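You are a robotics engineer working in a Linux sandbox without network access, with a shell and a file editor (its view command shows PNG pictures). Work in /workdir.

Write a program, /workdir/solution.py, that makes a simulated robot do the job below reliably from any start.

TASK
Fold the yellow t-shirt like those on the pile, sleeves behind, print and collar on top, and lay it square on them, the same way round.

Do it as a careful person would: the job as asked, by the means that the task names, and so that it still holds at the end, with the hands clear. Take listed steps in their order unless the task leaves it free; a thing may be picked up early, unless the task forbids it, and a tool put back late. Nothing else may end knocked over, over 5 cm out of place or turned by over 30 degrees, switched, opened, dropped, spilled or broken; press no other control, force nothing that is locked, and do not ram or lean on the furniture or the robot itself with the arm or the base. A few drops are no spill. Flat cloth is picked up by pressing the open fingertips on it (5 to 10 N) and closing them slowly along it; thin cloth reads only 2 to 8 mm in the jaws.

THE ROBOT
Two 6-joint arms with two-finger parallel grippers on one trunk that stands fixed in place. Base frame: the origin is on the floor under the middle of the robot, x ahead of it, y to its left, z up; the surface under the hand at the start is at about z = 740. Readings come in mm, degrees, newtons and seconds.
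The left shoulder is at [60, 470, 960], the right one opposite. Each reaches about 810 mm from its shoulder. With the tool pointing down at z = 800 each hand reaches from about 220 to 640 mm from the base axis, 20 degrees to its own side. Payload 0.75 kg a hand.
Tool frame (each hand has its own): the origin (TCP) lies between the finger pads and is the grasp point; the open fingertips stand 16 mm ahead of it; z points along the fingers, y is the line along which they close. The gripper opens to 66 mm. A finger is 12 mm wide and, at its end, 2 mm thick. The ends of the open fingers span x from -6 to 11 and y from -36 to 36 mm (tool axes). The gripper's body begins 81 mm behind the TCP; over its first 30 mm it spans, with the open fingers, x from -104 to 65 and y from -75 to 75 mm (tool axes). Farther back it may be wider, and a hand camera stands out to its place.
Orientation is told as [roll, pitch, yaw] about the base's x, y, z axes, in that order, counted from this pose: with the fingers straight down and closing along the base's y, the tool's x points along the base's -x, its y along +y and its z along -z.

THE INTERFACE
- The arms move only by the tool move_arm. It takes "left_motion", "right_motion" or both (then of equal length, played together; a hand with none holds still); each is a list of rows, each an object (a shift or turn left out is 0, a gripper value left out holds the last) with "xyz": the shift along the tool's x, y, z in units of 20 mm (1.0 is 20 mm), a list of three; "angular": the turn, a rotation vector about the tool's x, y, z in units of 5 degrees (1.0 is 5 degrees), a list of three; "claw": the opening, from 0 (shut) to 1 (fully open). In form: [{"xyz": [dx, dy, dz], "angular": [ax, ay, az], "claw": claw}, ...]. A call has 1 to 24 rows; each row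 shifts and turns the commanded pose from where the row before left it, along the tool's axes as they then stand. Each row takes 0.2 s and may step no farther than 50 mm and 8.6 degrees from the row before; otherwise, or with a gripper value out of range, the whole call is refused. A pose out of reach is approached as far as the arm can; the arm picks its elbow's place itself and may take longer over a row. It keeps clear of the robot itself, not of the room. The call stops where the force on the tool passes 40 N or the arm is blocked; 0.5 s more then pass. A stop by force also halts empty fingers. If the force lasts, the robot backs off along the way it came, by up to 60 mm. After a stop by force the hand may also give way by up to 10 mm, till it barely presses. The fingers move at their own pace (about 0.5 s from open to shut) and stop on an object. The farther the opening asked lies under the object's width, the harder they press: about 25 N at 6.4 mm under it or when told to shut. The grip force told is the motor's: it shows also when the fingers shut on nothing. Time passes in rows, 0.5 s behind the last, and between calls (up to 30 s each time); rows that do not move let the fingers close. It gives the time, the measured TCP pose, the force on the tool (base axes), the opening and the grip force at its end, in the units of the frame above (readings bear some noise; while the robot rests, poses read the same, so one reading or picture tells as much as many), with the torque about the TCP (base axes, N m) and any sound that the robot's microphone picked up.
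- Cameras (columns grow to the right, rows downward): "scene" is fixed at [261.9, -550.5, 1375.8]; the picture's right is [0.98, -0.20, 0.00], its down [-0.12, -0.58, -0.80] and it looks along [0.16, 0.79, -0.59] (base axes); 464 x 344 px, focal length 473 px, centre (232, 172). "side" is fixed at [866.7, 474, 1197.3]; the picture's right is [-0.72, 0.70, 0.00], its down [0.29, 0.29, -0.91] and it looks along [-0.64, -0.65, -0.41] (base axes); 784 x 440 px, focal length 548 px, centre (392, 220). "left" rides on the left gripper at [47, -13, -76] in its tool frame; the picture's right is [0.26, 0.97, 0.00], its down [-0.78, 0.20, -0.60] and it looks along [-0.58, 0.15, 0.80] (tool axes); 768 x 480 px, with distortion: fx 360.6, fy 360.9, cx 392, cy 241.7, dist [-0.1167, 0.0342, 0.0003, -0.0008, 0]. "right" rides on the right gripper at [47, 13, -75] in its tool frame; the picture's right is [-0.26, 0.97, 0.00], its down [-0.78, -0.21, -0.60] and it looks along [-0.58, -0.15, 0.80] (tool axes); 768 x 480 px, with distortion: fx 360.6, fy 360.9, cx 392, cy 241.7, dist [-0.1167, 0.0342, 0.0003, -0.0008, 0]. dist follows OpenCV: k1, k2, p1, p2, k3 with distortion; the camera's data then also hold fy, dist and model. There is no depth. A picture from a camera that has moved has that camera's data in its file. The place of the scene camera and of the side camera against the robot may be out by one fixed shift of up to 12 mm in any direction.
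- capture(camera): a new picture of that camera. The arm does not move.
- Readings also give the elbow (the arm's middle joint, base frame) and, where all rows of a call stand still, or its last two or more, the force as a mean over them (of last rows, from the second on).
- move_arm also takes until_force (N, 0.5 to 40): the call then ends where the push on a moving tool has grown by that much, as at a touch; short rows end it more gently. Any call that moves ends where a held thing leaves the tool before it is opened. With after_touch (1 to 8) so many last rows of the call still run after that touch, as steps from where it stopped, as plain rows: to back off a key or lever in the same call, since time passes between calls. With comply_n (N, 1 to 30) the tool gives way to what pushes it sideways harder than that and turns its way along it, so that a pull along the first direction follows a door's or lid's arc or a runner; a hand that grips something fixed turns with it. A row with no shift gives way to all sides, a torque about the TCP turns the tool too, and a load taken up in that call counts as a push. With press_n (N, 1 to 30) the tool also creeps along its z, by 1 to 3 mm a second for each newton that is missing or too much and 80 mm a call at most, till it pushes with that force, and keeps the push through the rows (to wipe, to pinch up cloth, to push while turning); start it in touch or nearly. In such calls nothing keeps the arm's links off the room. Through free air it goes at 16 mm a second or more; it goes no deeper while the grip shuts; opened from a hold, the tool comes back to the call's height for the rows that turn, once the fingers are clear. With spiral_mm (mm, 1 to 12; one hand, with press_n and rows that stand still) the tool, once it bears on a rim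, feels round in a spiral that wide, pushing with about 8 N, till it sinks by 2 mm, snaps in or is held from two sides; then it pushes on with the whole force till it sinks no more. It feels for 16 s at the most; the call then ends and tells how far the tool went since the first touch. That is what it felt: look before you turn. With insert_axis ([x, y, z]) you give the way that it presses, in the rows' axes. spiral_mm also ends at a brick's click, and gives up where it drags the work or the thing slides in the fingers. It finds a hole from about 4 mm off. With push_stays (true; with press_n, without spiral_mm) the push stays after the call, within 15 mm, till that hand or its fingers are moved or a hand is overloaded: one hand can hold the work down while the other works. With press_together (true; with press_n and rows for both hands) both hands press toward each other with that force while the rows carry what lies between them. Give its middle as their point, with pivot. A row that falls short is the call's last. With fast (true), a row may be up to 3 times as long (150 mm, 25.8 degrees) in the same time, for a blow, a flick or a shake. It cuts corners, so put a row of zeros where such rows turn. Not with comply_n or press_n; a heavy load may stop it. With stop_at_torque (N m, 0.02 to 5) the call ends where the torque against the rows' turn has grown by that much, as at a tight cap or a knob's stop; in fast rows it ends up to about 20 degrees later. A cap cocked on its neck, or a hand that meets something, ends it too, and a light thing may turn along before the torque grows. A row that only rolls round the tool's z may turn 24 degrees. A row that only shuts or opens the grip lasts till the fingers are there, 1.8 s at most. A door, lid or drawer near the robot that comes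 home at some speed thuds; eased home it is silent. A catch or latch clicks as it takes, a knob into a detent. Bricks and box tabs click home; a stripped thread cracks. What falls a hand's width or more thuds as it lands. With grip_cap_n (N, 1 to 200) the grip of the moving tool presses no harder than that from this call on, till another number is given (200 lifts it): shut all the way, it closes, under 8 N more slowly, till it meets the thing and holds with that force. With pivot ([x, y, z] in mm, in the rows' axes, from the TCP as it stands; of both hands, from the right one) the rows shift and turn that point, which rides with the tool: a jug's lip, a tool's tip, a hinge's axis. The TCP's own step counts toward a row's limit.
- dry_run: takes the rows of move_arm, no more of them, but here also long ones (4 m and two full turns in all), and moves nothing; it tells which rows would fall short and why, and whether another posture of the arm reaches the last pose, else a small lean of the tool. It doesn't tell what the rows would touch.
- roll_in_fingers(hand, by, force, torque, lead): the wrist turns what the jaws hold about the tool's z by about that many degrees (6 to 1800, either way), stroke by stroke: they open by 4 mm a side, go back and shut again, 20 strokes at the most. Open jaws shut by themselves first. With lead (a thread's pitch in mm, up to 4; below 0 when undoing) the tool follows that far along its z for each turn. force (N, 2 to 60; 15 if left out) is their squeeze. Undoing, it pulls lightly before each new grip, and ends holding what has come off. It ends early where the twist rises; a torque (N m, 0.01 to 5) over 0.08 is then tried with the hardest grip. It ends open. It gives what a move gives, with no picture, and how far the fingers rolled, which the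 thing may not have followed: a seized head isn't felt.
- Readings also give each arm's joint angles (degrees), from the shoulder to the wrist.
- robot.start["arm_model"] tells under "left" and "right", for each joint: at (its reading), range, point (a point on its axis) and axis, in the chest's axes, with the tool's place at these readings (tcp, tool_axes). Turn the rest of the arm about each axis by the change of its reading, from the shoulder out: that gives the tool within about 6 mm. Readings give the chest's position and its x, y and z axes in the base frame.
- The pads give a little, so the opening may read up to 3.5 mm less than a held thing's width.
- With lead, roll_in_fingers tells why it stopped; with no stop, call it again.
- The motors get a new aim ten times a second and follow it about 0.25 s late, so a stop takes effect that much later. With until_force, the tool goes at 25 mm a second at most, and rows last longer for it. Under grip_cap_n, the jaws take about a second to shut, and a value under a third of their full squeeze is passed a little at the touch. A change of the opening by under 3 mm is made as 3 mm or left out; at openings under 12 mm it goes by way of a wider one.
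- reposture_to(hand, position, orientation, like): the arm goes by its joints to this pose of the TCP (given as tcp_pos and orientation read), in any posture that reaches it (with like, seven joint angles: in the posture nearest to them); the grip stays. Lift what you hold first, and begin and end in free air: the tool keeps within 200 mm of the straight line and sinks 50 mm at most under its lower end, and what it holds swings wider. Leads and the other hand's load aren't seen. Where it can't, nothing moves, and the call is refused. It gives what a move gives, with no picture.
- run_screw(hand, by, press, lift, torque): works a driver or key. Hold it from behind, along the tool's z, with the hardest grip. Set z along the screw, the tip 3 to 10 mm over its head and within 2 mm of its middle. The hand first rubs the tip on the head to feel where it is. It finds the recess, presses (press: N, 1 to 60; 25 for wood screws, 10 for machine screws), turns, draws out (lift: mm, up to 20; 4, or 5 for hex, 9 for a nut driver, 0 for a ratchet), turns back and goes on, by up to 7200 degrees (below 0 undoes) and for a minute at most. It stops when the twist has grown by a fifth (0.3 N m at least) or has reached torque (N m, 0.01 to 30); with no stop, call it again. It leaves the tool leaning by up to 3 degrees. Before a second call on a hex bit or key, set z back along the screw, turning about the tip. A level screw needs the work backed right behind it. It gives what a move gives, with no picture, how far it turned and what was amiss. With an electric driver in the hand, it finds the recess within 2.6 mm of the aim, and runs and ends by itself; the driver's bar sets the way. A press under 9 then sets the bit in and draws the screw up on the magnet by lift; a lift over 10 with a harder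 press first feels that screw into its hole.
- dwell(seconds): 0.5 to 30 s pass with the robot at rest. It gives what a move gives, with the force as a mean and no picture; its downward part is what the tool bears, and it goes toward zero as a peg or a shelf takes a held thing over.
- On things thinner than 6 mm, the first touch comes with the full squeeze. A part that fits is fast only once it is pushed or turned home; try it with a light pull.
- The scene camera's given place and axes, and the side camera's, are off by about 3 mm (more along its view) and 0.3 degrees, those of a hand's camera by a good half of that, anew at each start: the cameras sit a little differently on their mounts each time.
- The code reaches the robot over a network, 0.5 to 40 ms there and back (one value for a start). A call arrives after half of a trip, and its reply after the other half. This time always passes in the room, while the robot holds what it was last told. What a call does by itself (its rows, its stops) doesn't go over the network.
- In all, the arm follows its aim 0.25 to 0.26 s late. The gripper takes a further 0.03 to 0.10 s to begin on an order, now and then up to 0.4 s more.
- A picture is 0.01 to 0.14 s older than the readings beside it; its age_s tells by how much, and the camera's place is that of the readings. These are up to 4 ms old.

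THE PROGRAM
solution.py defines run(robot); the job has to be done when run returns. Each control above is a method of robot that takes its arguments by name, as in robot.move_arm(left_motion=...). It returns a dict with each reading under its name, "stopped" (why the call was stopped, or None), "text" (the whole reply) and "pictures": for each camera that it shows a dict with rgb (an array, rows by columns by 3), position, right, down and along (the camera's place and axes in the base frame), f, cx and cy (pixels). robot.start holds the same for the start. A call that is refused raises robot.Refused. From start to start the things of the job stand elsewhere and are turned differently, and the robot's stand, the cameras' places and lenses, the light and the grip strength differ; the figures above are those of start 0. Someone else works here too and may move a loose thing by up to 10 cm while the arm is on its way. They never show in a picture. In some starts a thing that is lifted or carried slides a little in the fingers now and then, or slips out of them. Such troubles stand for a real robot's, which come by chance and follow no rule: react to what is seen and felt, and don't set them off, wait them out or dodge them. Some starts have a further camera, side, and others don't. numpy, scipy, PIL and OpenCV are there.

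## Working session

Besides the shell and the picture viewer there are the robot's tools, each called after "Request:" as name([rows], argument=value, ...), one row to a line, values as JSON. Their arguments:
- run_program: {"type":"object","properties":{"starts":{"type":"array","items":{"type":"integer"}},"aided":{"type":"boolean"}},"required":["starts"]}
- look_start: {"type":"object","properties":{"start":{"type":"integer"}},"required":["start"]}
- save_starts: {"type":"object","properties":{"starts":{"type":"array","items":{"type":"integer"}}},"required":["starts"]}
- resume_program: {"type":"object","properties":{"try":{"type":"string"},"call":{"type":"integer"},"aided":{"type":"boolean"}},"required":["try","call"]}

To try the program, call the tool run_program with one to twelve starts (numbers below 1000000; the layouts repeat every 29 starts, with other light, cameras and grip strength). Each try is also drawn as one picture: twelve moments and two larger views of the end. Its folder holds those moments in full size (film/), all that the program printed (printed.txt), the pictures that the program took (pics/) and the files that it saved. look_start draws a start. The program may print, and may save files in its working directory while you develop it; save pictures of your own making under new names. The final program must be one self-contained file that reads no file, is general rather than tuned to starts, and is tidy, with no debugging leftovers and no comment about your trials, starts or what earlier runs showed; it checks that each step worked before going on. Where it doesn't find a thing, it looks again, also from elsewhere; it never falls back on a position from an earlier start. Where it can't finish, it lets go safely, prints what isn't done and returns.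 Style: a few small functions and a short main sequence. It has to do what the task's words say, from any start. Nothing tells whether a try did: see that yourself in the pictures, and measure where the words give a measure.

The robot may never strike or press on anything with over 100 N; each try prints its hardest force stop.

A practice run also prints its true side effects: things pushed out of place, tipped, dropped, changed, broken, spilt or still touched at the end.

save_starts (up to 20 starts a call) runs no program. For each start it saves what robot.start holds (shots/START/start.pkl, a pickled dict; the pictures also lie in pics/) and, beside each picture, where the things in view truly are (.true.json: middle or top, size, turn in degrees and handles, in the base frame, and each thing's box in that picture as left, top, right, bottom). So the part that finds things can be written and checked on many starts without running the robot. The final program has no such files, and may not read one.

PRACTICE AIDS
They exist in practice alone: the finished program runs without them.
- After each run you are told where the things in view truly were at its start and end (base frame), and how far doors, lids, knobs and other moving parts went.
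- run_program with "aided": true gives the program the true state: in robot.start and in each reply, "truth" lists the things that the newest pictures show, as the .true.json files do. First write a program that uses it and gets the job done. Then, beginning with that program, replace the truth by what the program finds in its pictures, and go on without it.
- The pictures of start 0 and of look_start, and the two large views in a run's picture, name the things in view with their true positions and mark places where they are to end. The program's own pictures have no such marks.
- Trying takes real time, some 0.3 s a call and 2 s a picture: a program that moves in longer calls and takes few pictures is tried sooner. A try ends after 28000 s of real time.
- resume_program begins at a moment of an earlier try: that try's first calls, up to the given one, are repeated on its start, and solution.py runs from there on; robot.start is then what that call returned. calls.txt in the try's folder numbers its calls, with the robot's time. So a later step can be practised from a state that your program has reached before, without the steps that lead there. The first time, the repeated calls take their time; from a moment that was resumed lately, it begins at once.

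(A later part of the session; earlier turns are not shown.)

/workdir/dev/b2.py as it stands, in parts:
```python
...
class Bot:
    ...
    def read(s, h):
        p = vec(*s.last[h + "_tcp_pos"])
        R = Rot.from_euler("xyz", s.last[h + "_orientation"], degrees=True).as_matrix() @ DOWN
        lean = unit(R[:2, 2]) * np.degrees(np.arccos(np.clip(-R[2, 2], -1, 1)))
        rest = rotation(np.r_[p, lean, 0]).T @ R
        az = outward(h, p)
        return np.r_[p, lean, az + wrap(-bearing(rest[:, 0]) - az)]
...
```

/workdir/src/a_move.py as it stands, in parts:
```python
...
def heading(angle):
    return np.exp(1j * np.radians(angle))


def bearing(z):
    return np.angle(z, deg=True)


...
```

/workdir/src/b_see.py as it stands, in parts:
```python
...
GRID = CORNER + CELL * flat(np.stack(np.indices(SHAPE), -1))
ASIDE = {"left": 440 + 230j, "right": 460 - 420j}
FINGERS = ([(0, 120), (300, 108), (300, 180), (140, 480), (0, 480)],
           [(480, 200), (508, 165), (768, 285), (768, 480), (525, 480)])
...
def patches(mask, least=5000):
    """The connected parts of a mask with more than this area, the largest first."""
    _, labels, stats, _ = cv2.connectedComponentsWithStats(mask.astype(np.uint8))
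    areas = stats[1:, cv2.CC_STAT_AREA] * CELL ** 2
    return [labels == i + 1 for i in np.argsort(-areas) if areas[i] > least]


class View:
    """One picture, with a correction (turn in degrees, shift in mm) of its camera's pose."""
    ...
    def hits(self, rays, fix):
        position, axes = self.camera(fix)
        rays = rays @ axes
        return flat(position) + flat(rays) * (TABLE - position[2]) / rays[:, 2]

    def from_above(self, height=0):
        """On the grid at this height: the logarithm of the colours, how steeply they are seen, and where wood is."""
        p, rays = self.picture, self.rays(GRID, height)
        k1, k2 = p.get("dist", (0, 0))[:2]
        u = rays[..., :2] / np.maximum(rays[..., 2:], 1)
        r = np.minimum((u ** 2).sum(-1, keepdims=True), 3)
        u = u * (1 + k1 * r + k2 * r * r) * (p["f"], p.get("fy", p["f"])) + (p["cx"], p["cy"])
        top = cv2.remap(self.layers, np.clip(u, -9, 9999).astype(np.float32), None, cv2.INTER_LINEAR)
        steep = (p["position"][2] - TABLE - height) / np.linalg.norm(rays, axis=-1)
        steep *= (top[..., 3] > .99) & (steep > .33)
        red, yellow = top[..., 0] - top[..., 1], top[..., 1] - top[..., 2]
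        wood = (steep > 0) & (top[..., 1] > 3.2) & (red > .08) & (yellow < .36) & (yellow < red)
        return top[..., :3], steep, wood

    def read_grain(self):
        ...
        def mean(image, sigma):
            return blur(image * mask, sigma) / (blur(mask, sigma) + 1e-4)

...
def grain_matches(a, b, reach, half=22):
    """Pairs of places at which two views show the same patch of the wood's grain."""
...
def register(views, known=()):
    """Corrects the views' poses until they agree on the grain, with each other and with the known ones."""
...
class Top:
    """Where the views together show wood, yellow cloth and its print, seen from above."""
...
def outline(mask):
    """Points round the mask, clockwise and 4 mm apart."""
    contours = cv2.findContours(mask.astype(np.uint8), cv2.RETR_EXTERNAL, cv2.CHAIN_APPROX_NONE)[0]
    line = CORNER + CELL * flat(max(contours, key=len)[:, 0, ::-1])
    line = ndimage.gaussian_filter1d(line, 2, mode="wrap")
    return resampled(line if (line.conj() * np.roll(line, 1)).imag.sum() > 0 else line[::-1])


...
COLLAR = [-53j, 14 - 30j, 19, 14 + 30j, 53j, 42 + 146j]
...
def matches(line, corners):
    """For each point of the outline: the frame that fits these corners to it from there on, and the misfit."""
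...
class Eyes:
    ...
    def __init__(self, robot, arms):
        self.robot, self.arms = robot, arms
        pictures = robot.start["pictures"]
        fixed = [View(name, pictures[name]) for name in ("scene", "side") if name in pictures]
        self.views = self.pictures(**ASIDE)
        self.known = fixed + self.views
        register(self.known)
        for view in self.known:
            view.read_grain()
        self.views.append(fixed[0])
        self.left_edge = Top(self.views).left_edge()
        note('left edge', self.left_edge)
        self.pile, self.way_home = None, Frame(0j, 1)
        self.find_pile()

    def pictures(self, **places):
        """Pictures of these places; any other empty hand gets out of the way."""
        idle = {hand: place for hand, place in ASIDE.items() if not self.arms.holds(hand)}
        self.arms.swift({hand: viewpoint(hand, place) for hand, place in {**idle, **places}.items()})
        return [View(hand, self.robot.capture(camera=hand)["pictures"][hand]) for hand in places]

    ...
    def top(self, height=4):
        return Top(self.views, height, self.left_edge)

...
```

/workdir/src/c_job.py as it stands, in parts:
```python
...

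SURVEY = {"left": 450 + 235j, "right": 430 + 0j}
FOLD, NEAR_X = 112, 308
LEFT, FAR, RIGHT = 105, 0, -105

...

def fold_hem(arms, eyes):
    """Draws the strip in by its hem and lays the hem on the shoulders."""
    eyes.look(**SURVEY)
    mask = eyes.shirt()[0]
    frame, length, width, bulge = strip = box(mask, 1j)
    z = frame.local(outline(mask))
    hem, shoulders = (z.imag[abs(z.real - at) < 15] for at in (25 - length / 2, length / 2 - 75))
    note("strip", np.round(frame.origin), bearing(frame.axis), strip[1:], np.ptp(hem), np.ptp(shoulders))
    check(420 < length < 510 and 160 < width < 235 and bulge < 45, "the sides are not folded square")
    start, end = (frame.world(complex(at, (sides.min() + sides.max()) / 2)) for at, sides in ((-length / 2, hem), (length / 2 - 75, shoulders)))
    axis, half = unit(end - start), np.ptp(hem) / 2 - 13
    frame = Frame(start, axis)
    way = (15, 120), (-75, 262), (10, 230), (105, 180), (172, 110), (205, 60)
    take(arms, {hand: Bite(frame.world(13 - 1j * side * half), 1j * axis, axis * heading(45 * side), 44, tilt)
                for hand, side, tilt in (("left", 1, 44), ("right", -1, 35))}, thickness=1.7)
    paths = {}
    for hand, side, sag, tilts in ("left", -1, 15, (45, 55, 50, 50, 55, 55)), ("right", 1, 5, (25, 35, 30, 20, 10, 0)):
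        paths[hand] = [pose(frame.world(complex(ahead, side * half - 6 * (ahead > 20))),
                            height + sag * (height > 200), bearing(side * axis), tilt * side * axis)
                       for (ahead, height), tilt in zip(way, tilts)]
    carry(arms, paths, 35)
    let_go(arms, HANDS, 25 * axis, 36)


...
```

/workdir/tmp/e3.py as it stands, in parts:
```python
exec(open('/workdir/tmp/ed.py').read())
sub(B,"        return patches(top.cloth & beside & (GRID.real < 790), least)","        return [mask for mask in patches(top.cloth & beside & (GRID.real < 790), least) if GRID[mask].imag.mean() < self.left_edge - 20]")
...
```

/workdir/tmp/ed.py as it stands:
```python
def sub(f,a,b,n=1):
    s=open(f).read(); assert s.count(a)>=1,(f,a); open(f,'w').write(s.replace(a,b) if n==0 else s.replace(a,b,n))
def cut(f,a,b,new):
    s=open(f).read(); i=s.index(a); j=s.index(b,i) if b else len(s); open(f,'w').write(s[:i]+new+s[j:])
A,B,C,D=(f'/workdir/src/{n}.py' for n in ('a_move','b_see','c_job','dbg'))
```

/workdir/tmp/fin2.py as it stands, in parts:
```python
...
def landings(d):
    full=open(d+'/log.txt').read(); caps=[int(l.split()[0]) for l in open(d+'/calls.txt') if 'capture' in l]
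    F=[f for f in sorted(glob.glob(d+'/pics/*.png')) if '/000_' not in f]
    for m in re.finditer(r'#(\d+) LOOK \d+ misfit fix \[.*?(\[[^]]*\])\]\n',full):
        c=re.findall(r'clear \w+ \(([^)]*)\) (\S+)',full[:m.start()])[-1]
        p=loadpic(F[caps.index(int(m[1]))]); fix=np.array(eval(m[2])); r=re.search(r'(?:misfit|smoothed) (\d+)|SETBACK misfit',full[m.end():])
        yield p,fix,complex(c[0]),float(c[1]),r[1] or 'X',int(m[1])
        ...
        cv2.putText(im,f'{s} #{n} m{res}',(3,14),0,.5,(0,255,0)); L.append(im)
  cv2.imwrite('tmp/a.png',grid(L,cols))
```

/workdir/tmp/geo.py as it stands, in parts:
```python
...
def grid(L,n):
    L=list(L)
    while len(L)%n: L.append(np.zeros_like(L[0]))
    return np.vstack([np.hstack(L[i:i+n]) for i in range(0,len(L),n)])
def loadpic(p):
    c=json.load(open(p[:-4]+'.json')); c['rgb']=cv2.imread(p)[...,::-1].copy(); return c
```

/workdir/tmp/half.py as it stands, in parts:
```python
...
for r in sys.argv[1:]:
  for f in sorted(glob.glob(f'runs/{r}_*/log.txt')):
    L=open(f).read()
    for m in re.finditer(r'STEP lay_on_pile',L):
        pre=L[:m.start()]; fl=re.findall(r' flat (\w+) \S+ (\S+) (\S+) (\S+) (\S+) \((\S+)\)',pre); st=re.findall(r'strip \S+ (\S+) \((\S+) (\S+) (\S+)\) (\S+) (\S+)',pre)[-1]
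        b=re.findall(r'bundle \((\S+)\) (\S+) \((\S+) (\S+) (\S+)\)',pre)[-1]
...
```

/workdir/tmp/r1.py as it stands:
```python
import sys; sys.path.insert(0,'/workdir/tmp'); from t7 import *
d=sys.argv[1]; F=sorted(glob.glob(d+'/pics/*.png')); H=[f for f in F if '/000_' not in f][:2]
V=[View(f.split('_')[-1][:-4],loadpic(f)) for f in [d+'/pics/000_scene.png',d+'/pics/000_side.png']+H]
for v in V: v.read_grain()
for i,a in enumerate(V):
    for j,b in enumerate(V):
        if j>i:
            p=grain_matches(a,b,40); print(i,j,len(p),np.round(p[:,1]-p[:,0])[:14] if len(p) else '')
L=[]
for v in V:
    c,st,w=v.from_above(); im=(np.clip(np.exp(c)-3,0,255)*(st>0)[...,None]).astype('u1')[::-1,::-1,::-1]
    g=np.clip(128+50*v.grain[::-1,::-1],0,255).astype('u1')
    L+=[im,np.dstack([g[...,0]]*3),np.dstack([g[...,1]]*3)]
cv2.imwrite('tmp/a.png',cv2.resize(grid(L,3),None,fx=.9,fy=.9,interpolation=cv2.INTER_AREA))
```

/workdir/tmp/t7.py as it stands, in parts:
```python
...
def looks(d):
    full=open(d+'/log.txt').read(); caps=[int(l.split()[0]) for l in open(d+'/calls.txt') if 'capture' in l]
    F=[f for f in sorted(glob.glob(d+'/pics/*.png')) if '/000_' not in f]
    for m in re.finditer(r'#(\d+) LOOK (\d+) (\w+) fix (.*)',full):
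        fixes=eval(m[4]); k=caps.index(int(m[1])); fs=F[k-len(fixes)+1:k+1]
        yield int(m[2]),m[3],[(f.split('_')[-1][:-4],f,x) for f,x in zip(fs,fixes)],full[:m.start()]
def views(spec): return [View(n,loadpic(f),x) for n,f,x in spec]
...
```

```bash
cd /workdir; python3 - <<'E'
exec(open('/workdir/tmp/ed.py').read())
sub(B,'''        wood = (steep > 0) & (top[..., 1] > 3.2) & (red > .08) & (yellow < .36) & (yellow < red)
''','''        bare = WORKTOP & (steep > 0) & (yellow < .3)
        red, yellow = (tint - np.median(tint[bare] if bare.any() else np.inf) for tint in (red, yellow))
        wood = (steep > 0) & (top[..., 1] > 3.2) & (red > -.14) & (yellow < .34) & (yellow < red + .2)
''')
sub(B,'''ASIDE = {''','''WORKTOP = (abs(GRID.real - 520) < 230) & (abs(GRID.imag + 120) < 450)
ASIDE = {''')
E
ls runs/058_start112/pics/*.png | head -14; ls shots/3 shots/3/pics; python3 tmp/r1.py runs/058_start133
cat > tmp/r3.py <<'E'
import sys; sys.path.insert(0,'/workdir/tmp'); from t7 import *
import time
from multiprocessing import Pool
cv2.setNumThreads(1)
P={'left':np.array([330+350j,650+350j,400+100j]),'right':np.array([330-450j,650-450j,450-150j])}
def one(d):
    F=sorted(glob.glob(d+'/pics/*.png')); H=[f for f in F if '/000_' not in f]
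    k=[i for i,f in enumerate(H) if 'scene' in f][0]; mid=H[k-1]
    mk=lambda f: View(f.split('_')[-1][:-4],loadpic(f)); out=[]
    for side,m in (1,1),(1,0),(0,1),(0,0):
        V=[mk(H[0]),mk(H[1]),mk(d+'/pics/000_scene.png')]+[mk(d+'/pics/000_side.png')]*side+[mk(mid)]*m
        register(V)
        if not out:
            rays=[V[0].rays(P['left']),V[1].rays(P['right'])]
            for v in V: v.read_grain()
            n=[len(grain_matches(V[2],V[i],5)) for i in (0,1,4)]+[len(grain_matches(V[3],V[i],5)) for i in (0,1,4)]+[len(grain_matches(V[4],V[i],5)) for i in (0,1)]
        out.append(np.r_[V[0].hits(rays[0],V[0].fix)-P['left'],V[1].hits(rays[1],V[1].fix)-P['right']])
    return d[5:].ljust(13)+' links '+' '.join(f'{x:3d}' for x in n)+' | '+' | '.join(f'{abs(o[:3]).max():4.0f} {abs(o[3:]).max():4.0f}' for o in out[1:])
if __name__=='__main__':
    print('scene-L,R,M side-L,R,M  M-L,R | side,nomid | noside,mid | noside,nomid')
    with Pool(2) as p:
        for r in p.imap(one,sorted(glob.glob('runs/05[5-8]_*'))): print(r,flush=True)
E
time OMP_NUM_THREADS=1 python3 tmp/r3.py
```

```text
runs/058_start112/pics/000_left.png
runs/058_start112/pics/000_right.png
runs/058_start112/pics/000_scene.png
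runs/058_start112/pics/000_side.png
runs/058_start112/pics/002_left.png
runs/058_start112/pics/003_right.png
runs/058_start112/pics/006_right.png
runs/058_start112/pics/008_left.png
runs/058_start112/pics/009_right.png
runs/058_start112/pics/010_scene.png
runs/058_start112/pics/021_right.png
runs/058_start112/pics/034_left.png
runs/058_start112/pics/035_scene.png
runs/058_start112/pics/047_left.png
shots/3:
pics
start.pkl

shots/3/pics:
000_left.json
000_left.png
000_left.true.json
000_right.json
000_right.png
000_right.true.json
000_scene.json
000_scene.png
000_scene.true.json
000_side.json
000_side.png
000_side.true.json
0 1 0 
0 2 37 [30.+26.j 32.+32.j 30.+30.j 30.+28.j 28.+26.j 28.+24.j 28.+22.j 26.+20.j
 26.+20.j 16.+12.j 30.+30.j 30.+28.j 28.+26.j 28.+24.j]
0 3 0 
1 2 0 
1 3 0 
2 3 0 
scene-L,R,M side-L,R,M  M-L,R | side,nomid | noside,mid | noside,nomid
055_start31   links  34   0  55  26  27  74  74  30 |    1    2 |    2    2 |    2   44
055_start32   links  63  19  67  32   7  35 115  55 |    2    2 |    2    2 |    2    2
055_start33   links  32  32  56   0   0   0  85  35 |    2    2 |    0    0 |    2    2
055_start42   links  62   0  50   2   3   6 106  30 |    2    2 |    0    2 |    2    2
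055_start48   links  52  31  77  98   6  96 133  60 |    3    4 |    1    1 |    7    7
055_start49   links   8  24   8  72  25  62  93  51 |    2    1 |    1    1 |    6    3
055_start52   links  23  18  36  51  11  63  91  54 |    1    2 |    1    1 |    1    2
055_start53   links  90  54 122  75   0  59 103  36 |    1    2 |    2    2 |    2    2
055_start54   links  69  74  95  80   0  43  97  21 |    1    2 |    1    1 |    1    2
055_start55   links  82   0  79  82  61  90  79  29 |    3    3 |    2    2 |    6   40
055_start56   links  53  69  67  89  20  85  99  45 |    1    2 |    1    1 |    3    4
055_start57   links  32  22  71  17 100  84  51  47 |    3    2 |    1    2 |    5    5
056_start29   links  64 115  86  77  16  85 108  67 |    2    2 |    1    1 |    2    3
056_start30   links  78  24  91 120   1  93 121  34 |    2    3 |    2    3 |    1    2
056_start34   links  73  82 108 103  20 116 110  44 |    1    1 |    1    1 |    2    2
056_start35   links  37  84  86  46   3  38  80  54 |    1    2 |    2    2 |    3    2
056_start36   links  42  69  72  67   1  44 103  34 |    1    2 |    1    2 |    1    2
056_start37   links  51   0  51   5   0   0  97  22 |    1    2 |    1    1 |    2    2
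056_start38   links  68   8  69  63   0  43 114  25 |    2    2 |    1    1 |    1    2
056_start39   links  80  41  91  81   3  77 124  36 |    3    4 |    3    2 |    1    2
056_start40   links  57  38  70   9  89  66  64  62 |    1    2 |    1    1 |    2    3
056_start41   links  48   6  50  36  59  51 106  33 |    1    2 |    0    0 |    2    4
056_start47   links  94  31 121  39 120 128  83  65 |    1    2 |    1    1 |    0    3
056_start77   links  92  79 148  41   6  46 106  65 |    1    2 |    1    1 |    2    1
057_start100  links  57   0  53  90  75 129 106  30 |    1    1 |    1    1 |    5    9
057_start101  links  13   1  17  60  29 100 122  38 |    2    2 |    1    3 |    3   36
057_start102  links  71  15  71  68  84  99 143  51 |    1    1 |    2    1 |    1    2
057_start103  links  65   5  65  99  46 115 149  44 |    1    2 |    0    1 |    1    2
057_start104  links  24  28  82   3   0   0  73  34 |    2    2 |    0    0 |    2    3
057_start105  links  41  91  82  55  45 118  80  59 |    2    2 |    1    1 |    3    4
057_start106  links  67   8  57  36  14  50 125  64 |    5    4 |    2    1 |    2    1
057_start107  links  44   0  38  96  17  79 107  55 |    2   54 |    0    1 |    6   54
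057_start108  links  58   9  71  78  86 135  74  44 |    1    1 |    1    1 |    2    3
057_start109  links  94   0  86  51   9  61 110  26 |    4    9 |    2    2 |    3   41
057_start110  links  51  10  53  17  22  55  92  54 |    1    3 |    2    1 |    5    4
057_start111  links  79   1  64  18  34  43 119  36 |    0    1 |    1    1 |    2   24
058_start112  links  31  77  39  49   0  32 100  20 |    1    1 |    2    1 |    1    1
058_start113  links  50  50  85  45  11  70  86  27 |    3    3 |    3    2 |    2    3
058_start114  links  49 104  71  84  20  88  96  48 |    1    1 |    2    1 |    2    2
058_start115  links  34  35  69  44  13  86  55  43 |    3    3 |    2    1 |    1    2
058_start116  links  62 106  81  48  45  95 110  72 |    3    4 |    1    1 |    3    3
058_start117  links  82  32 103  68  23 113 123  34 |    3    2 |    2    1 |    4    5
058_start118  links  37   6  64  36 105 100  71  30 |    3    2 |    2    2 |    2    4
058_start119  links  67  89  95  91  31  92 117  53 |    1    1 |    1    1 |    1    1
058_start120  links  77   0  64   0   0   0  85  38 |    1   15 |    0    0 |    1   15
058_start126  links  81  43  88   0   0   0 129  38 |    2    3 |    0    0 |    2    3
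058_start127  links  38  37  56  29 114  56  65  63 |    1    1 |    1    1 |    2    1
058_start133  links  44   0  38   0   0   0  75  34 |    3   52 |    0    0 |    3   52
real	3m54.779s
user	7m37.475s
sys	0m5.635s
```

```bash
cd /workdir; python3 - <<'E'
exec(open('/workdir/tmp/ed.py').read())
sub(B,'''ASIDE = {"left": 440 + 230j, "right": 460 - 420j}
''','''SURVEY = {"left": 450 + 235j, "right": 430 + 0j}
ASIDE = {"left": 450 + 235j, "right": 460 - 420j}
''')
sub(C,'''SURVEY = {"left": 450 + 235j, "right": 430 + 0j}
''','')
sub(B,'self.views = self.pictures(**ASIDE)','self.views = self.pictures(**SURVEY) + self.pictures(right=ASIDE["right"])')
E
cat > tmp/st.py <<'E'
# strips with the collar's offset, next to the landing they led to
import sys; sys.path.insert(0,'/workdir/tmp'); from t7 import *
from fin2 import landings
L=[]
for r in sys.argv[1:]:
  for d in sorted(glob.glob(f'runs/{r}_*')):
    full=open(d+'/log.txt').read()
    for k,step,spec,pre in looks(d):
        if step!='fold_hem': continue
        rest=full[len(pre):]; o=re.search(r'on pile \(?([^ )]+)\)? \S+ (\S+) (\S+) (\S+) (\S+) (\S+)|STEP lay_out',rest)
        if not o or not o[1]: continue
        m=re.search(r'strip \((\S+)\) (\S+)',rest); c=complex(m[1]); ax=heading(float(m[2]))
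        t=Top(views(spec),4,9999); mask=min(patches(t.cloth,30000),key=lambda q:abs(GRID[q].mean()-c)); line=outline(mask)
        og,axs,fine=matches(line,COLLAR[:-1]); fine=np.where(((og-c)/ax).real>190,fine,99); i=fine.argmin(); z=(line-og[i])/ax
        sh=z.imag[abs(z.real+75)<15]; mid=z.imag[abs(z.real+230)<15]
        fl=re.findall(r' flat (\w+) \S+ (\S+) (\S+) (\S+)',pre[pre.rfind('STEP fold_near_side'):])
        w=re.findall(r'\. left \d+ .* w (\S+)',rest[rest.find('STEP lay_on_pile'):o.start()]); w=[float(x) for x in w if float(x)<12]
        ring=complex(o[1]); mc=(float(o[4])+float(o[5]))/2
        print(d[5:].ljust(13),len(fl),'half',fl[-1][3].rjust(5),'fit %.1f near %.0f far %.0f | mid %.0f %.0f | axis %.0f | wL %.1f ring %.0f rel %.0f'%(fine[i],sh.max(),-sh.min(),mid.max(),-mid.min(),bearing(-axs[i]/ax),w[-1],ring.imag,ring.imag-mc))
        im=cv2.imread(glob.glob(f'{d}/top{k:02d}_*')[0]); sc=.62; a,b=np.indices((int(520*sc),int(260*sc))); zz=(c+ax*((260-a/sc)+1j*(130-b/sc))-(120-780j))/2
        q=cv2.remap(im,zz.imag.astype('f4'),zz.real.astype('f4'),cv2.INTER_CUBIC); q=np.clip(q*(225/np.percentile(q[...,2],90)),0,255).astype('u1')
        cv2.putText(q,f"{d.split('start')[1]} t{len(fl)} {ring.imag-mc:.0f}",(3,12),0,.5,(0,255,0)); L.append(q)
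cv2.imwrite('tmp/a.png',grid(L,12))
E
python3 tmp/st.py 056 057 058
```

```text
056_start29   2 half 101.4 fit 2.9 near 98 far 112 | mid 95 104 | axis 1 | wL 4.3 ring -2 rel -20
056_start30   2 half  97.5 fit 2.0 near 101 far 106 | mid 84 96 | axis 2 | wL 6.1 ring -5 rel -6
056_start30   3 half  95.1 fit 2.7 near 102 far 107 | mid 90 97 | axis 7 | wL 8.4 ring -20 rel -21
056_start34   2 half 109.7 fit 1.9 near 108 far 95 | mid 103 89 | axis 0 | wL 6.1 ring 4 rel -1
056_start35   2 half 104.1 fit 2.4 near 105 far 106 | mid 90 99 | axis 2 | wL 6.7 ring -3 rel -6
056_start36   2 half 100.9 fit 2.5 near 99 far 107 | mid 89 97 | axis 2 | wL 6.0 ring -6 rel -9
056_start37   2 half  94.1 fit 1.8 near 98 far 108 | mid 87 100 | axis 3 | wL 5.3 ring 1 rel -5
056_start38   2 half  96.3 fit 2.5 near 105 far 103 | mid 90 93 | axis 4 | wL 2.4 ring -19 rel -25
056_start40   2 half 108.2 fit 2.4 near 112 far 103 | mid 105 95 | axis 1 | wL 5.7 ring -3 rel -18
056_start41   2 half 104.0 fit 3.2 near 112 far 94 | mid 104 85 | axis 6 | wL 5.9 ring 1 rel -1
056_start47   2 half  95.7 fit 2.1 near 107 far 104 | mid 90 97 | axis 3 | wL 6.0 ring -5 rel -11
056_start77   2 half 104.7 fit 2.3 near 106 far 111 | mid 98 101 | axis -0 | wL 5.7 ring 5 rel -6
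057_start100  2 half  97.6 fit 1.9 near 98 far 100 | mid 90 96 | axis 4 | wL 4.7 ring -3 rel -10
057_start101  2 half 102.3 fit 3.1 near 107 far 110 | mid 86 102 | axis 5 | wL 3.4 ring -19 rel -27
057_start102  2 half 111.3 fit 2.8 near 104 far 105 | mid 90 102 | axis 2 | wL 4.9 ring -11 rel -18
057_start103  3 half  98.0 fit 3.0 near 107 far 106 | mid 101 100 | axis 7 | wL 3.6 ring -27 rel -23
057_start105  2 half  88.4 fit 2.3 near 93 far 99 | mid 82 99 | axis 6 | wL 6.5 ring -14 rel -18
057_start106  2 half 106.9 fit 2.3 near 106 far 98 | mid 95 91 | axis 2 | wL 6.5 ring -4 rel -9
057_start107  2 half 102.8 fit 2.0 near 98 far 106 | mid 95 99 | axis 3 | wL 5.3 ring -15 rel -17
057_start108  2 half 100.1 fit 2.0 near 104 far 104 | mid 88 101 | axis 3 | wL 6.1 ring 15 rel 19
057_start109  2 half 106.9 fit 1.7 near 105 far 97 | mid 95 98 | axis 4 | wL 6.2 ring -17 rel -6
057_start110  2 half 120.8 fit 1.6 near 117 far 78 | mid 113 74 | axis 1 | wL 6.1 ring 6 rel 10
057_start111  3 half 104.8 fit 1.5 near 109 far 104 | mid 99 99 | axis 5 | wL 6.0 ring -26 rel -28
057_start111  3 half  96.7 fit 3.8 near 104 far 110 | mid 98 100 | axis 10 | wL 5.3 ring -22 rel -19
058_start112  2 half 109.5 fit 1.5 near 107 far 97 | mid 99 93 | axis 1 | wL 5.3 ring -10 rel -11
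058_start113  2 half 100.7 fit 3.2 near 102 far 100 | mid 80 99 | axis 4 | wL 6.0 ring -7 rel -13
058_start114  2 half 116.0 fit 3.6 near 116 far 83 | mid 114 83 | axis 4 | wL 3.4 ring -5 rel -13
058_start115  2 half 100.0 fit 2.2 near 109 far 111 | mid 87 106 | axis 2 | wL 6.6 ring -0 rel 1
058_start116  2 half 114.2 fit 2.4 near 113 far 97 | mid 109 92 | axis -1 | wL 4.3 ring -3 rel -12
058_start117  2 half 112.1 fit 2.0 near 113 far 99 | mid 103 91 | axis 1 | wL 5.0 ring -11 rel -15
058_start118  2 half 109.6 fit 3.3 near 118 far 99 | mid 96 92 | axis 3 | wL 2.5 ring -22 rel -36
058_start118  3 half 107.5 fit 2.7 near 114 far 101 | mid 106 87 | axis 4 | wL 3.2 ring -22 rel -31
058_start119  2 half 123.2 fit 2.6 near 114 far 87 | mid 100 84 | axis -2 | wL 4.2 ring -2 rel -14
058_start120  2 half 107.6 fit 2.7 near 103 far 104 | mid 94 94 | axis 2 | wL 6.5 ring -7 rel -2
058_start120  2 half 111.2 fit 3.1 near 112 far 110 | mid 97 96 | axis 7 | wL 7.5 ring -22 rel -11
058_start120  2 half 109.1 fit 2.9 near 110 far 98 | mid 89 90 | axis 3 | wL 7.8 ring 4 rel 5
058_start126  2 half 105.6 fit 2.6 near 116 far 100 | mid 98 94 | axis 6 | wL 6.6 ring -10 rel -7
058_start127  2 half  98.3 fit 3.2 near 115 far 100 | mid 93 91 | axis 8 | wL 5.9 ring -9 rel -17
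```

View /workdir/tmp/a.png

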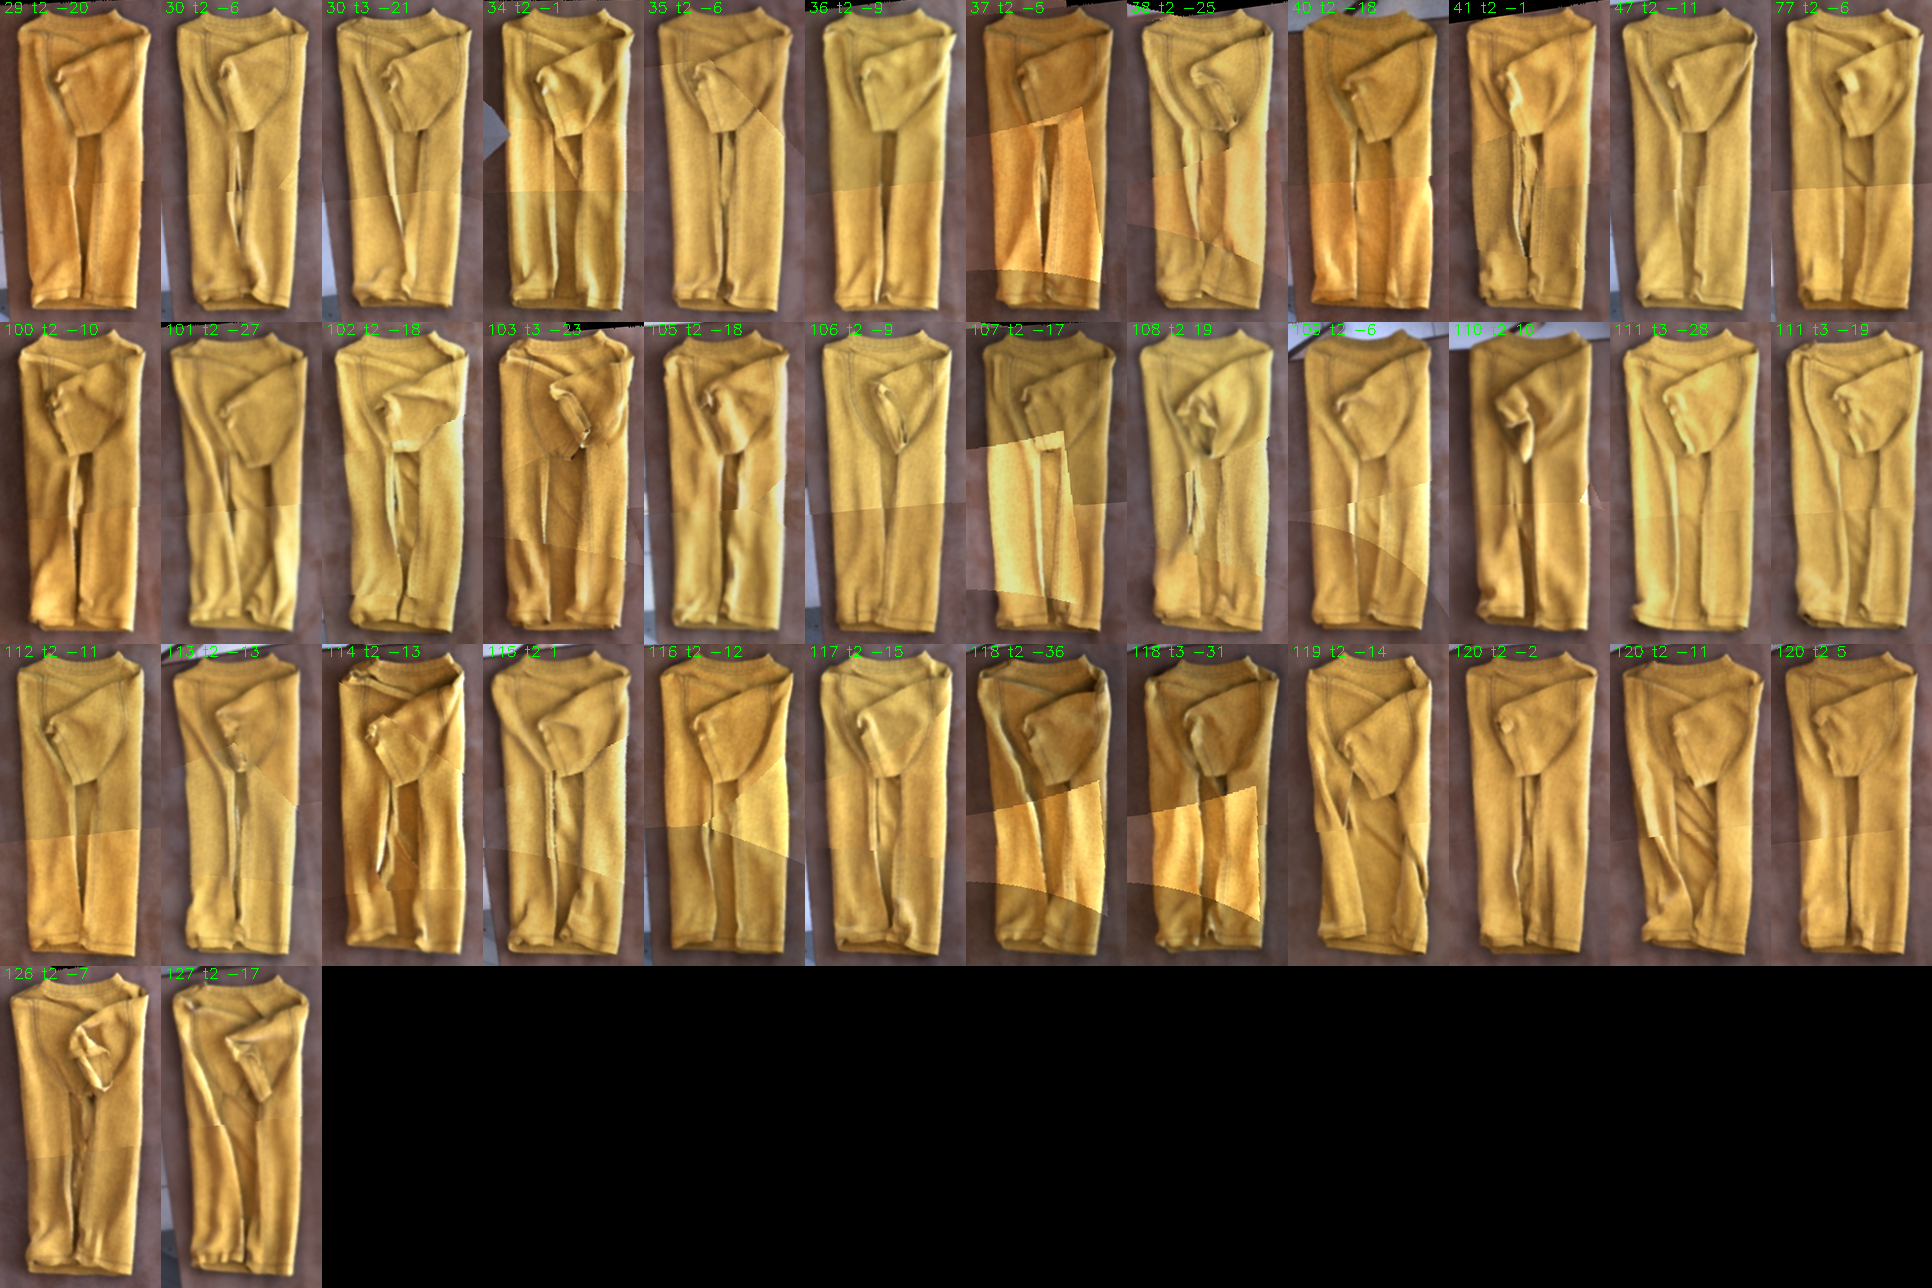

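```bash
cd /workdir; cat > tmp/bite.py <<'E'
import glob,re,sys,numpy as np
rows=[]
for r in sys.argv[1:]:
  for f in sorted(glob.glob(f'runs/{r}_*/log.txt')):
    T=open(f).read(); fx=re.findall(r'LOOK \d+ fold_hem fix (.*)',T)
    for m in re.finditer('STEP lay_on_pile',T):
        L=T[m.end():].split('STEP')[0]; o=re.search(r'on pile \(?([^ )]+)\)? \S+ (\S+) (\S+) (\S+) (\S+) (\S+)',T[m.end():]); s=f[5:-8].replace('_start',':').ljust(8); key=None
        for h in 'left','right':
            M=[np.array((q[0]+' '+q[1]+' '+q[2]+' '+q[3]).split(),float) for q in re.findall(r'\. '+h+r' \d+ \[([^]]*)\] err \[([^]]*)\] F \[([^]]*)\] w (\S+)',L)]
            s+=' | '+' ; '.join('(%.0f,%.0f) z%.1f F%3.0f w%.1f'%(M[i][0],M[i][1],M[i-1][2]+M[i-1][8]-740,M[i-1][11],M[i][12]) for i in range(1,len(M)) if M[i][12]<12<M[i-1][12])
            key=key or [q[12] for q in M if q[12]<12][0]
        fix=eval(fx[0]); rows.append((key,s+' | fixL %s fixR %s skew %s'%(np.round(fix[0][:3],1),np.round(fix[1][:3],1),o[6] if o else '')))
for k,s in sorted(rows): print(s)
E
python3 tmp/bite.py 056 057 058
```

```text
056:38   | (487,160) z21.0 F 12 w2.7 | (453,34) z26.0 F 11 w5.6 | fixL [-0.8  3.3 -2.2] fixR [ 2.5  2.1 -1.6] skew -2.0
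058:118  | (493,160) z21.0 F 10 w2.9 | (474,32) z24.0 F  9 w5.4 | fixL [-1.2 -0.5  3.3] fixR [ 1.7  1.1 -1.9] skew -3.5
058:118  | (490,169) z22.0 F 11 w3.2 | (490,39) z24.0 F  5 w7.2 | fixL [-1.2 -0.5  3.3] fixR [ 1.7  1.1 -1.9] skew 0.6
057:101  | (487,161) z17.0 F  6 w3.8 | (478,37) z21.0 F  6 w5.5 | fixL [-0.3  2.2  0.2] fixR [-0.6  2.2 -2.3] skew -1.1
058:114  | (488,133) z27.0 F 11 w3.8 | (456,13) z16.0 F  8 w4.1 | fixL [2.7 2.9 1.2] fixR [-1.1 -1.5 -1.6] skew 3.7
057:103  | (487,116) z20.0 F  8 w4.0 | (431,3) z24.0 F 10 w5.0 | fixL [-0.6  4.  -1.2] fixR [-0.3 -2.2 -0.4] skew 0.2
058:116  | (494,160) z20.0 F  8 w4.7 | (464,35) z22.0 F 14 w6.5 | fixL [-0.4  2.6 -0.4] fixR [-1.7 -0.6  2.5] skew 1.9
056:29   | (482,174) z21.0 F  8 w5.0 | (469,44) z23.0 F  2 w6.5 | fixL [-0.3  2.7 -0.7] fixR [-1.8 -0.6  2.9] skew 1.8
058:117  | (494,169) z21.0 F  6 w5.2 | (480,41) z33.0 F  9 w6.5 | fixL [-0.8  0.7 -2. ] fixR [1.2 1.2 3.9] skew -4.5
057:107  | (496,175) z17.0 F  7 w5.3 | (481,45) z21.0 F  8 w6.2 | fixL [-1.6  1.6 -1.9] fixR [-2.9 -0.5  3.1] skew -1.0
057:102  | (491,178) z19.0 F  7 w5.8 | (472,53) z18.0 F  6 w5.0 | fixL [-0.7  3.5  0.2] fixR [-0.2 -2.3 -1.6] skew 2.5
057:111  | (486,146) z24.0 F 13 w5.8 | (465,15) z26.0 F  9 w8.7 | fixL [0.3 0.6 1.2] fixR [1.  0.1 2.3] skew -1.2
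056:37   | (502,185) z18.0 F  7 w5.9 | (487,55) z25.0 F  9 w5.5 | fixL [-1.6  2.5 -1.5] fixR [ 0.1  1.2 -0.9] skew -4.6
058:112  | (477,180) z23.0 F 10 w6.0 | (469,46) z26.0 F  9 w6.6 | fixL [0.3 0.1 0.2] fixR [ 0.5  1.1 -1. ] skew -0.5
056:34   | (495,186) z16.0 F  7 w6.1 | (480,57) z23.0 F  5 w6.7 | fixL [-2.1  1.2 -0.2] fixR [-1.1  0.8 -0.1] skew -4.6
056:77   | (498,193) z21.0 F 10 w6.1 | (486,64) z23.0 F  7 w5.3 | fixL [-1.9 -2.3  1.1] fixR [-2.1 -0.9 -0.6] skew 1.5
056:36   | (487,181) z19.0 F  4 w6.3 | (485,52) z24.0 F  5 w6.6 | fixL [-2.   1.6 -2. ] fixR [ 0.4  0.6 -1.2] skew -3.4
056:41   | (498,154) z19.0 F  9 w6.3 | (478,28) z24.0 F  5 w6.3 | fixL [-0.6  3.1 -3. ] fixR [ 2.1 -1.2  1.4] skew -1.0
057:110  | (490,171) z24.0 F 13 w6.5 | (484,40) z24.0 F  3 w6.5 | fixL [1.2 0.9 0.1] fixR [-1.1 -0.8 -0.5] skew -1.6
057:108  | (500,164) z31.0 F 17 w6.6 | (483,37) z21.0 F  9 w8.3 | fixL [ 1.8 -3.1 -1. ] fixR [ 0.2 -0.8 -0.6] skew 2.0
057:106  | (496,181) z20.0 F  9 w6.7 | (479,52) z16.0 F  4 w8.2 | fixL [-1.7 -2.1  1.1] fixR [-1.8 -1.5 -0.9] skew -0.4
058:127  | (485,183) z28.0 F 17 w6.8 | (471,52) z22.0 F  8 w6.8 | fixL [ 1.3 -0.1 -0.9] fixR [-1.9 -1.3  1.4] skew 0.3
057:109  | (490,175) z25.0 F 13 w7.0 | (461,49) z27.0 F 10 w6.2 | fixL [ 1.4  1.7 -1.1] fixR [ 3.7 -0.5 -2.1] skew -0.6
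058:113  | (482,177) z23.0 F 12 w7.0 | (467,51) z26.0 F 10 w6.7 | fixL [ 0.  -0.2  0. ] fixR [ 2.8 -0.6 -0.1] skew 1.4
058:119  | (501,158) z21.0 F 10 w0.0 ; (495,163) z20.0 F 12 w2.4 ; (486,163) z20.0 F 13 w4.5 | (481,33) z15.0 F  6 w7.0 | fixL [-0.2  1.2 -0. ] fixR [-1.3 -1.6 -1.6] skew 2.5
057:111  | (487,161) z22.0 F 11 w7.1 | (471,31) z26.0 F 12 w6.0 | fixL [0.3 0.6 1.2] fixR [1.  0.1 2.3] skew 1.1
058:120  | (498,174) z20.0 F  5 w7.1 | (487,46) z23.0 F  7 w8.2 | fixL [-3.4 -1.2 -2.7] fixR [ 0.5 -0.9  1.5] skew -7.9
056:30   | (489,178) z20.0 F  8 w7.2 | (484,53) z34.0 F  9 w6.4 | fixL [-1.1  0.5 -2.1] fixR [1.5 1.2 4.5] skew -8.4
056:47   | (487,170) z24.0 F 15 w7.3 | (472,56) z20.0 F  8 w6.6 | fixL [ 0.7 -1.   1.6] fixR [-0.2 -0.8  1.7] skew -1.1
057:100  | (474,183) z24.0 F 10 w7.4 | (477,53) z25.0 F  5 w7.4 | fixL [-0.1  0.6  0.1] fixR [ 0.5 -0.2  0. ] skew -1.3
058:126  | (500,164) z18.0 F  8 w7.4 | (481,33) z19.0 F  7 w4.7 | fixL [-0.9  2.6 -0.9] fixR [ 1.7 -2.8 -1.4] skew -3.4
058:115  | (493,174) z29.0 F 18 w7.7 | (475,45) z29.0 F 13 w8.1 | fixL [ 1.2 -3.2  2.3] fixR [1.7 0.5 1.4] skew 0.3
056:35   | (491,161) z25.0 F 11 w7.8 | (476,31) z19.0 F  6 w8.5 | fixL [ 0.6 -2.1  5.1] fixR [-1.4 -1.2 -2. ] skew 0.5
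056:40   | (510,134) z28.0 F 13 w7.8 | (460,12) z32.0 F 14 w6.6 | fixL [ 1.5 -0.  -1.1] fixR [-1.7 -0.8  1.7] skew 5.4
057:105  | (481,174) z25.0 F 14 w7.8 | (465,50) z21.0 F  7 w7.4 | fixL [ 0.3 -1.1  1.8] fixR [-0.2 -1.   1.3] skew 0.9
058:120  | (499,175) z19.0 F 10 w8.5 | (494,48) z25.0 F  4 w7.1 | fixL [-3.4 -1.2 -2.7] fixR [ 0.5 -0.9  1.5] skew -9.5
056:30   | (478,182) z21.0 F  9 w8.7 | (470,54) z34.0 F 12 w7.0 | fixL [-1.1  0.5 -2.1] fixR [1.5 1.2 4.5] skew -6.7
058:120  | (499,177) z22.0 F  4 w8.8 | (484,46) z22.0 F  7 w7.5 | fixL [-3.4 -1.2 -2.7] fixR [ 0.5 -0.9  1.5] skew -10.1
```

```bash
cd /workdir; cat > tmp/cv.py <<'E'
import glob,re,sys,numpy as np,itertools
np.set_printoptions(precision=2,suppress=True,linewidth=200)
X=[];Y=[];G=[]
for r in sys.argv[1:]:
  for f in sorted(glob.glob(f'runs/{r}_*/log.txt')):
    T=open(f).read()
    for m in re.finditer('STEP lay_on_pile',T):
        L=T[m.end():].split('STEP')[0]; o=re.search(r'on pile \(?([^ )]+)\)? \S+ (\S+) (\S+) (\S+) (\S+) (\S+)',T[m.end():])
        if not o or o[1]=='None': continue
        x={}
        fix=eval(re.findall(r'LOOK \d+ fold_hem fix (.*)',T[:m.start()])[-1])
        for k,h in enumerate(('left','right')):
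            M=[np.array((q[0]+' '+q[1]+' '+q[2]+' '+q[3]).split(),float) for q in re.findall(r'\. '+h+r' \d+ \[([^]]*)\] err \[([^]]*)\] F \[([^]]*)\] w (\S+)',L)]
            i=[i for i in range(1,len(M)) if M[i][12]<12<M[i-1][12]][-1]; H=h[0].upper()
            x['z'+H]=M[i-1][2]+M[i-1][8]-740; x['F'+H]=M[i-1][11]; x['w'+H]=M[i+1][12]
            for j in range(6): x[f'f{H}{j}']=fix[k][j]
        x['dz']=x['zL']-x['zR']; x['dw']=x['wL']-x['wR']; x['dF']=x['FL']-x['FR']
        b=re.findall(r'bundle \((\S+)\) (\S+) \((\S+) (\S+) (\S+)\)',T[:m.start()])[-1]; x['len']=float(b[2]); x['bax']=(float(b[1])%360)-172
        x['pax']=float(re.findall(r'clear \w+ \(([^)]*)\) (\S+)',T[:m.start()])[-1][1])
        ring=complex(o[1]); sh={'056':0,'057':5,'058':3}.get(r,3); sm=-5*(r<'058')
        X.append(x); Y.append([float(o[6]),ring.real+sm,(float(o[4])+float(o[5]))/2+sh,ring.imag+sh]); G.append(int(f.split('start')[1].split('/')[0])%29)
Y=np.array(Y);G=np.array(G);K=list(X[0])
for t,name in enumerate(('skew','along','centre','ring')):
    y=Y[:,t]; print(name,'mean %.1f sd %.1f'%(y.mean(),y.std()))
    for n in 1,2,3:
        out=[]
        for ks in itertools.combinations(K,n):
            A=np.array([[1]+[x[k] for k in ks] for x in X]); e=np.concatenate([y[G==g]-A[G==g]@np.linalg.lstsq(A[G!=g],y[G!=g],rcond=None)[0] for g in set(G)])
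            out.append((np.sqrt((e**2).mean()),ks,np.linalg.lstsq(A,y,rcond=None)[0]))
        for o in sorted(out,key=lambda o:o[0])[:3]: print('   %.2f'%o[0],*o[1:])
E
python3 tmp/cv.py 056 057 058
```

```text
skew mean -1.4 sd 3.6
   2.91 ('fL0',) [-0.57  1.83]
   3.18 ('dz',) [-0.69  0.37]
   3.27 ('fL5',) [-1.38  0.87]
   2.67 ('wL', 'fL0') [ 3.98 -0.86  1.7 ]
   2.72 ('fL0', 'fR0') [-0.47  1.81 -0.71]
   2.81 ('fL0', 'fR5') [-0.52  1.9  -0.23]
   2.46 ('wL', 'fL0', 'fR0') [ 3.85 -0.82  1.69 -0.68]
   2.57 ('wL', 'fL0', 'fR1') [ 4.77 -1.08  1.56 -0.93]
   2.64 ('wL', 'fL0', 'fR5') [ 3.54 -0.77  1.76 -0.15]
along mean -2.8 sd 11.0
   10.17 ('fL1',) [-1.15 -2.77]
   10.66 ('fR4',) [-3.03 -1.5 ]
   10.72 ('fL3',) [-4.18  3.6 ]
   8.81 ('fL1', 'fL3') [-2.67 -3.3   4.67]
   9.36 ('fL1', 'fR4') [-1.41 -2.78 -1.51]
   9.46 ('fL1', 'len') [-142.34   -3.04    0.6 ]
   7.77 ('fL1', 'fL3', 'bax') [-2.35 -4.24  5.37 -0.94]
   7.90 ('fL1', 'fR4', 'len') [-156.41   -3.08   -1.68    0.65]
   8.24 ('fL1', 'fL3', 'fR1') [-3.58 -3.38  4.99 -2.6 ]
centre mean 6.2 sd 6.1
   5.26 ('wL',) [21.09 -2.79]
   5.65 ('fR5',) [ 6.27 -0.92]
   5.68 ('dw',) [ 4.45 -2.5 ]
   4.80 ('wL', 'fR0') [20.77 -2.68 -1.58]
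   4.85 ('wL', 'fR5') [19.12 -2.41 -0.71]
   5.06 ('wL', 'fL4') [19.66 -2.58 -1.23]
   4.41 ('wL', 'fL4', 'fR0') [19.2  -2.45 -1.33 -1.64]
   4.55 ('wL', 'fL2', 'fR5') [17.33 -2.03  1.02 -0.78]
   4.63 ('wL', 'fL4', 'fR5') [17.77 -2.22 -1.19 -0.69]
ring mean -5.6 sd 9.4
   9.04 ('dF',) [-8.14  1.12]
   9.30 ('fR0',) [-5.26 -2.17]
   9.41 ('len',) [-97.94   0.39]
   8.74 ('fR0', 'dF') [-7.64 -1.83  1.02]
   8.79 ('dF', 'len') [-81.2    1.02   0.31]
   8.91 ('wL', 'len') [-150.36    3.13    0.54]
   8.06 ('wL', 'fR0', 'len') [-150.13    3.28   -2.27    0.54]
   8.22 ('wL', 'dz', 'len') [-145.36    3.34    0.6     0.52]
   8.37 ('wL', 'fR3', 'len') [-161.69    3.86    1.19    0.58]
```

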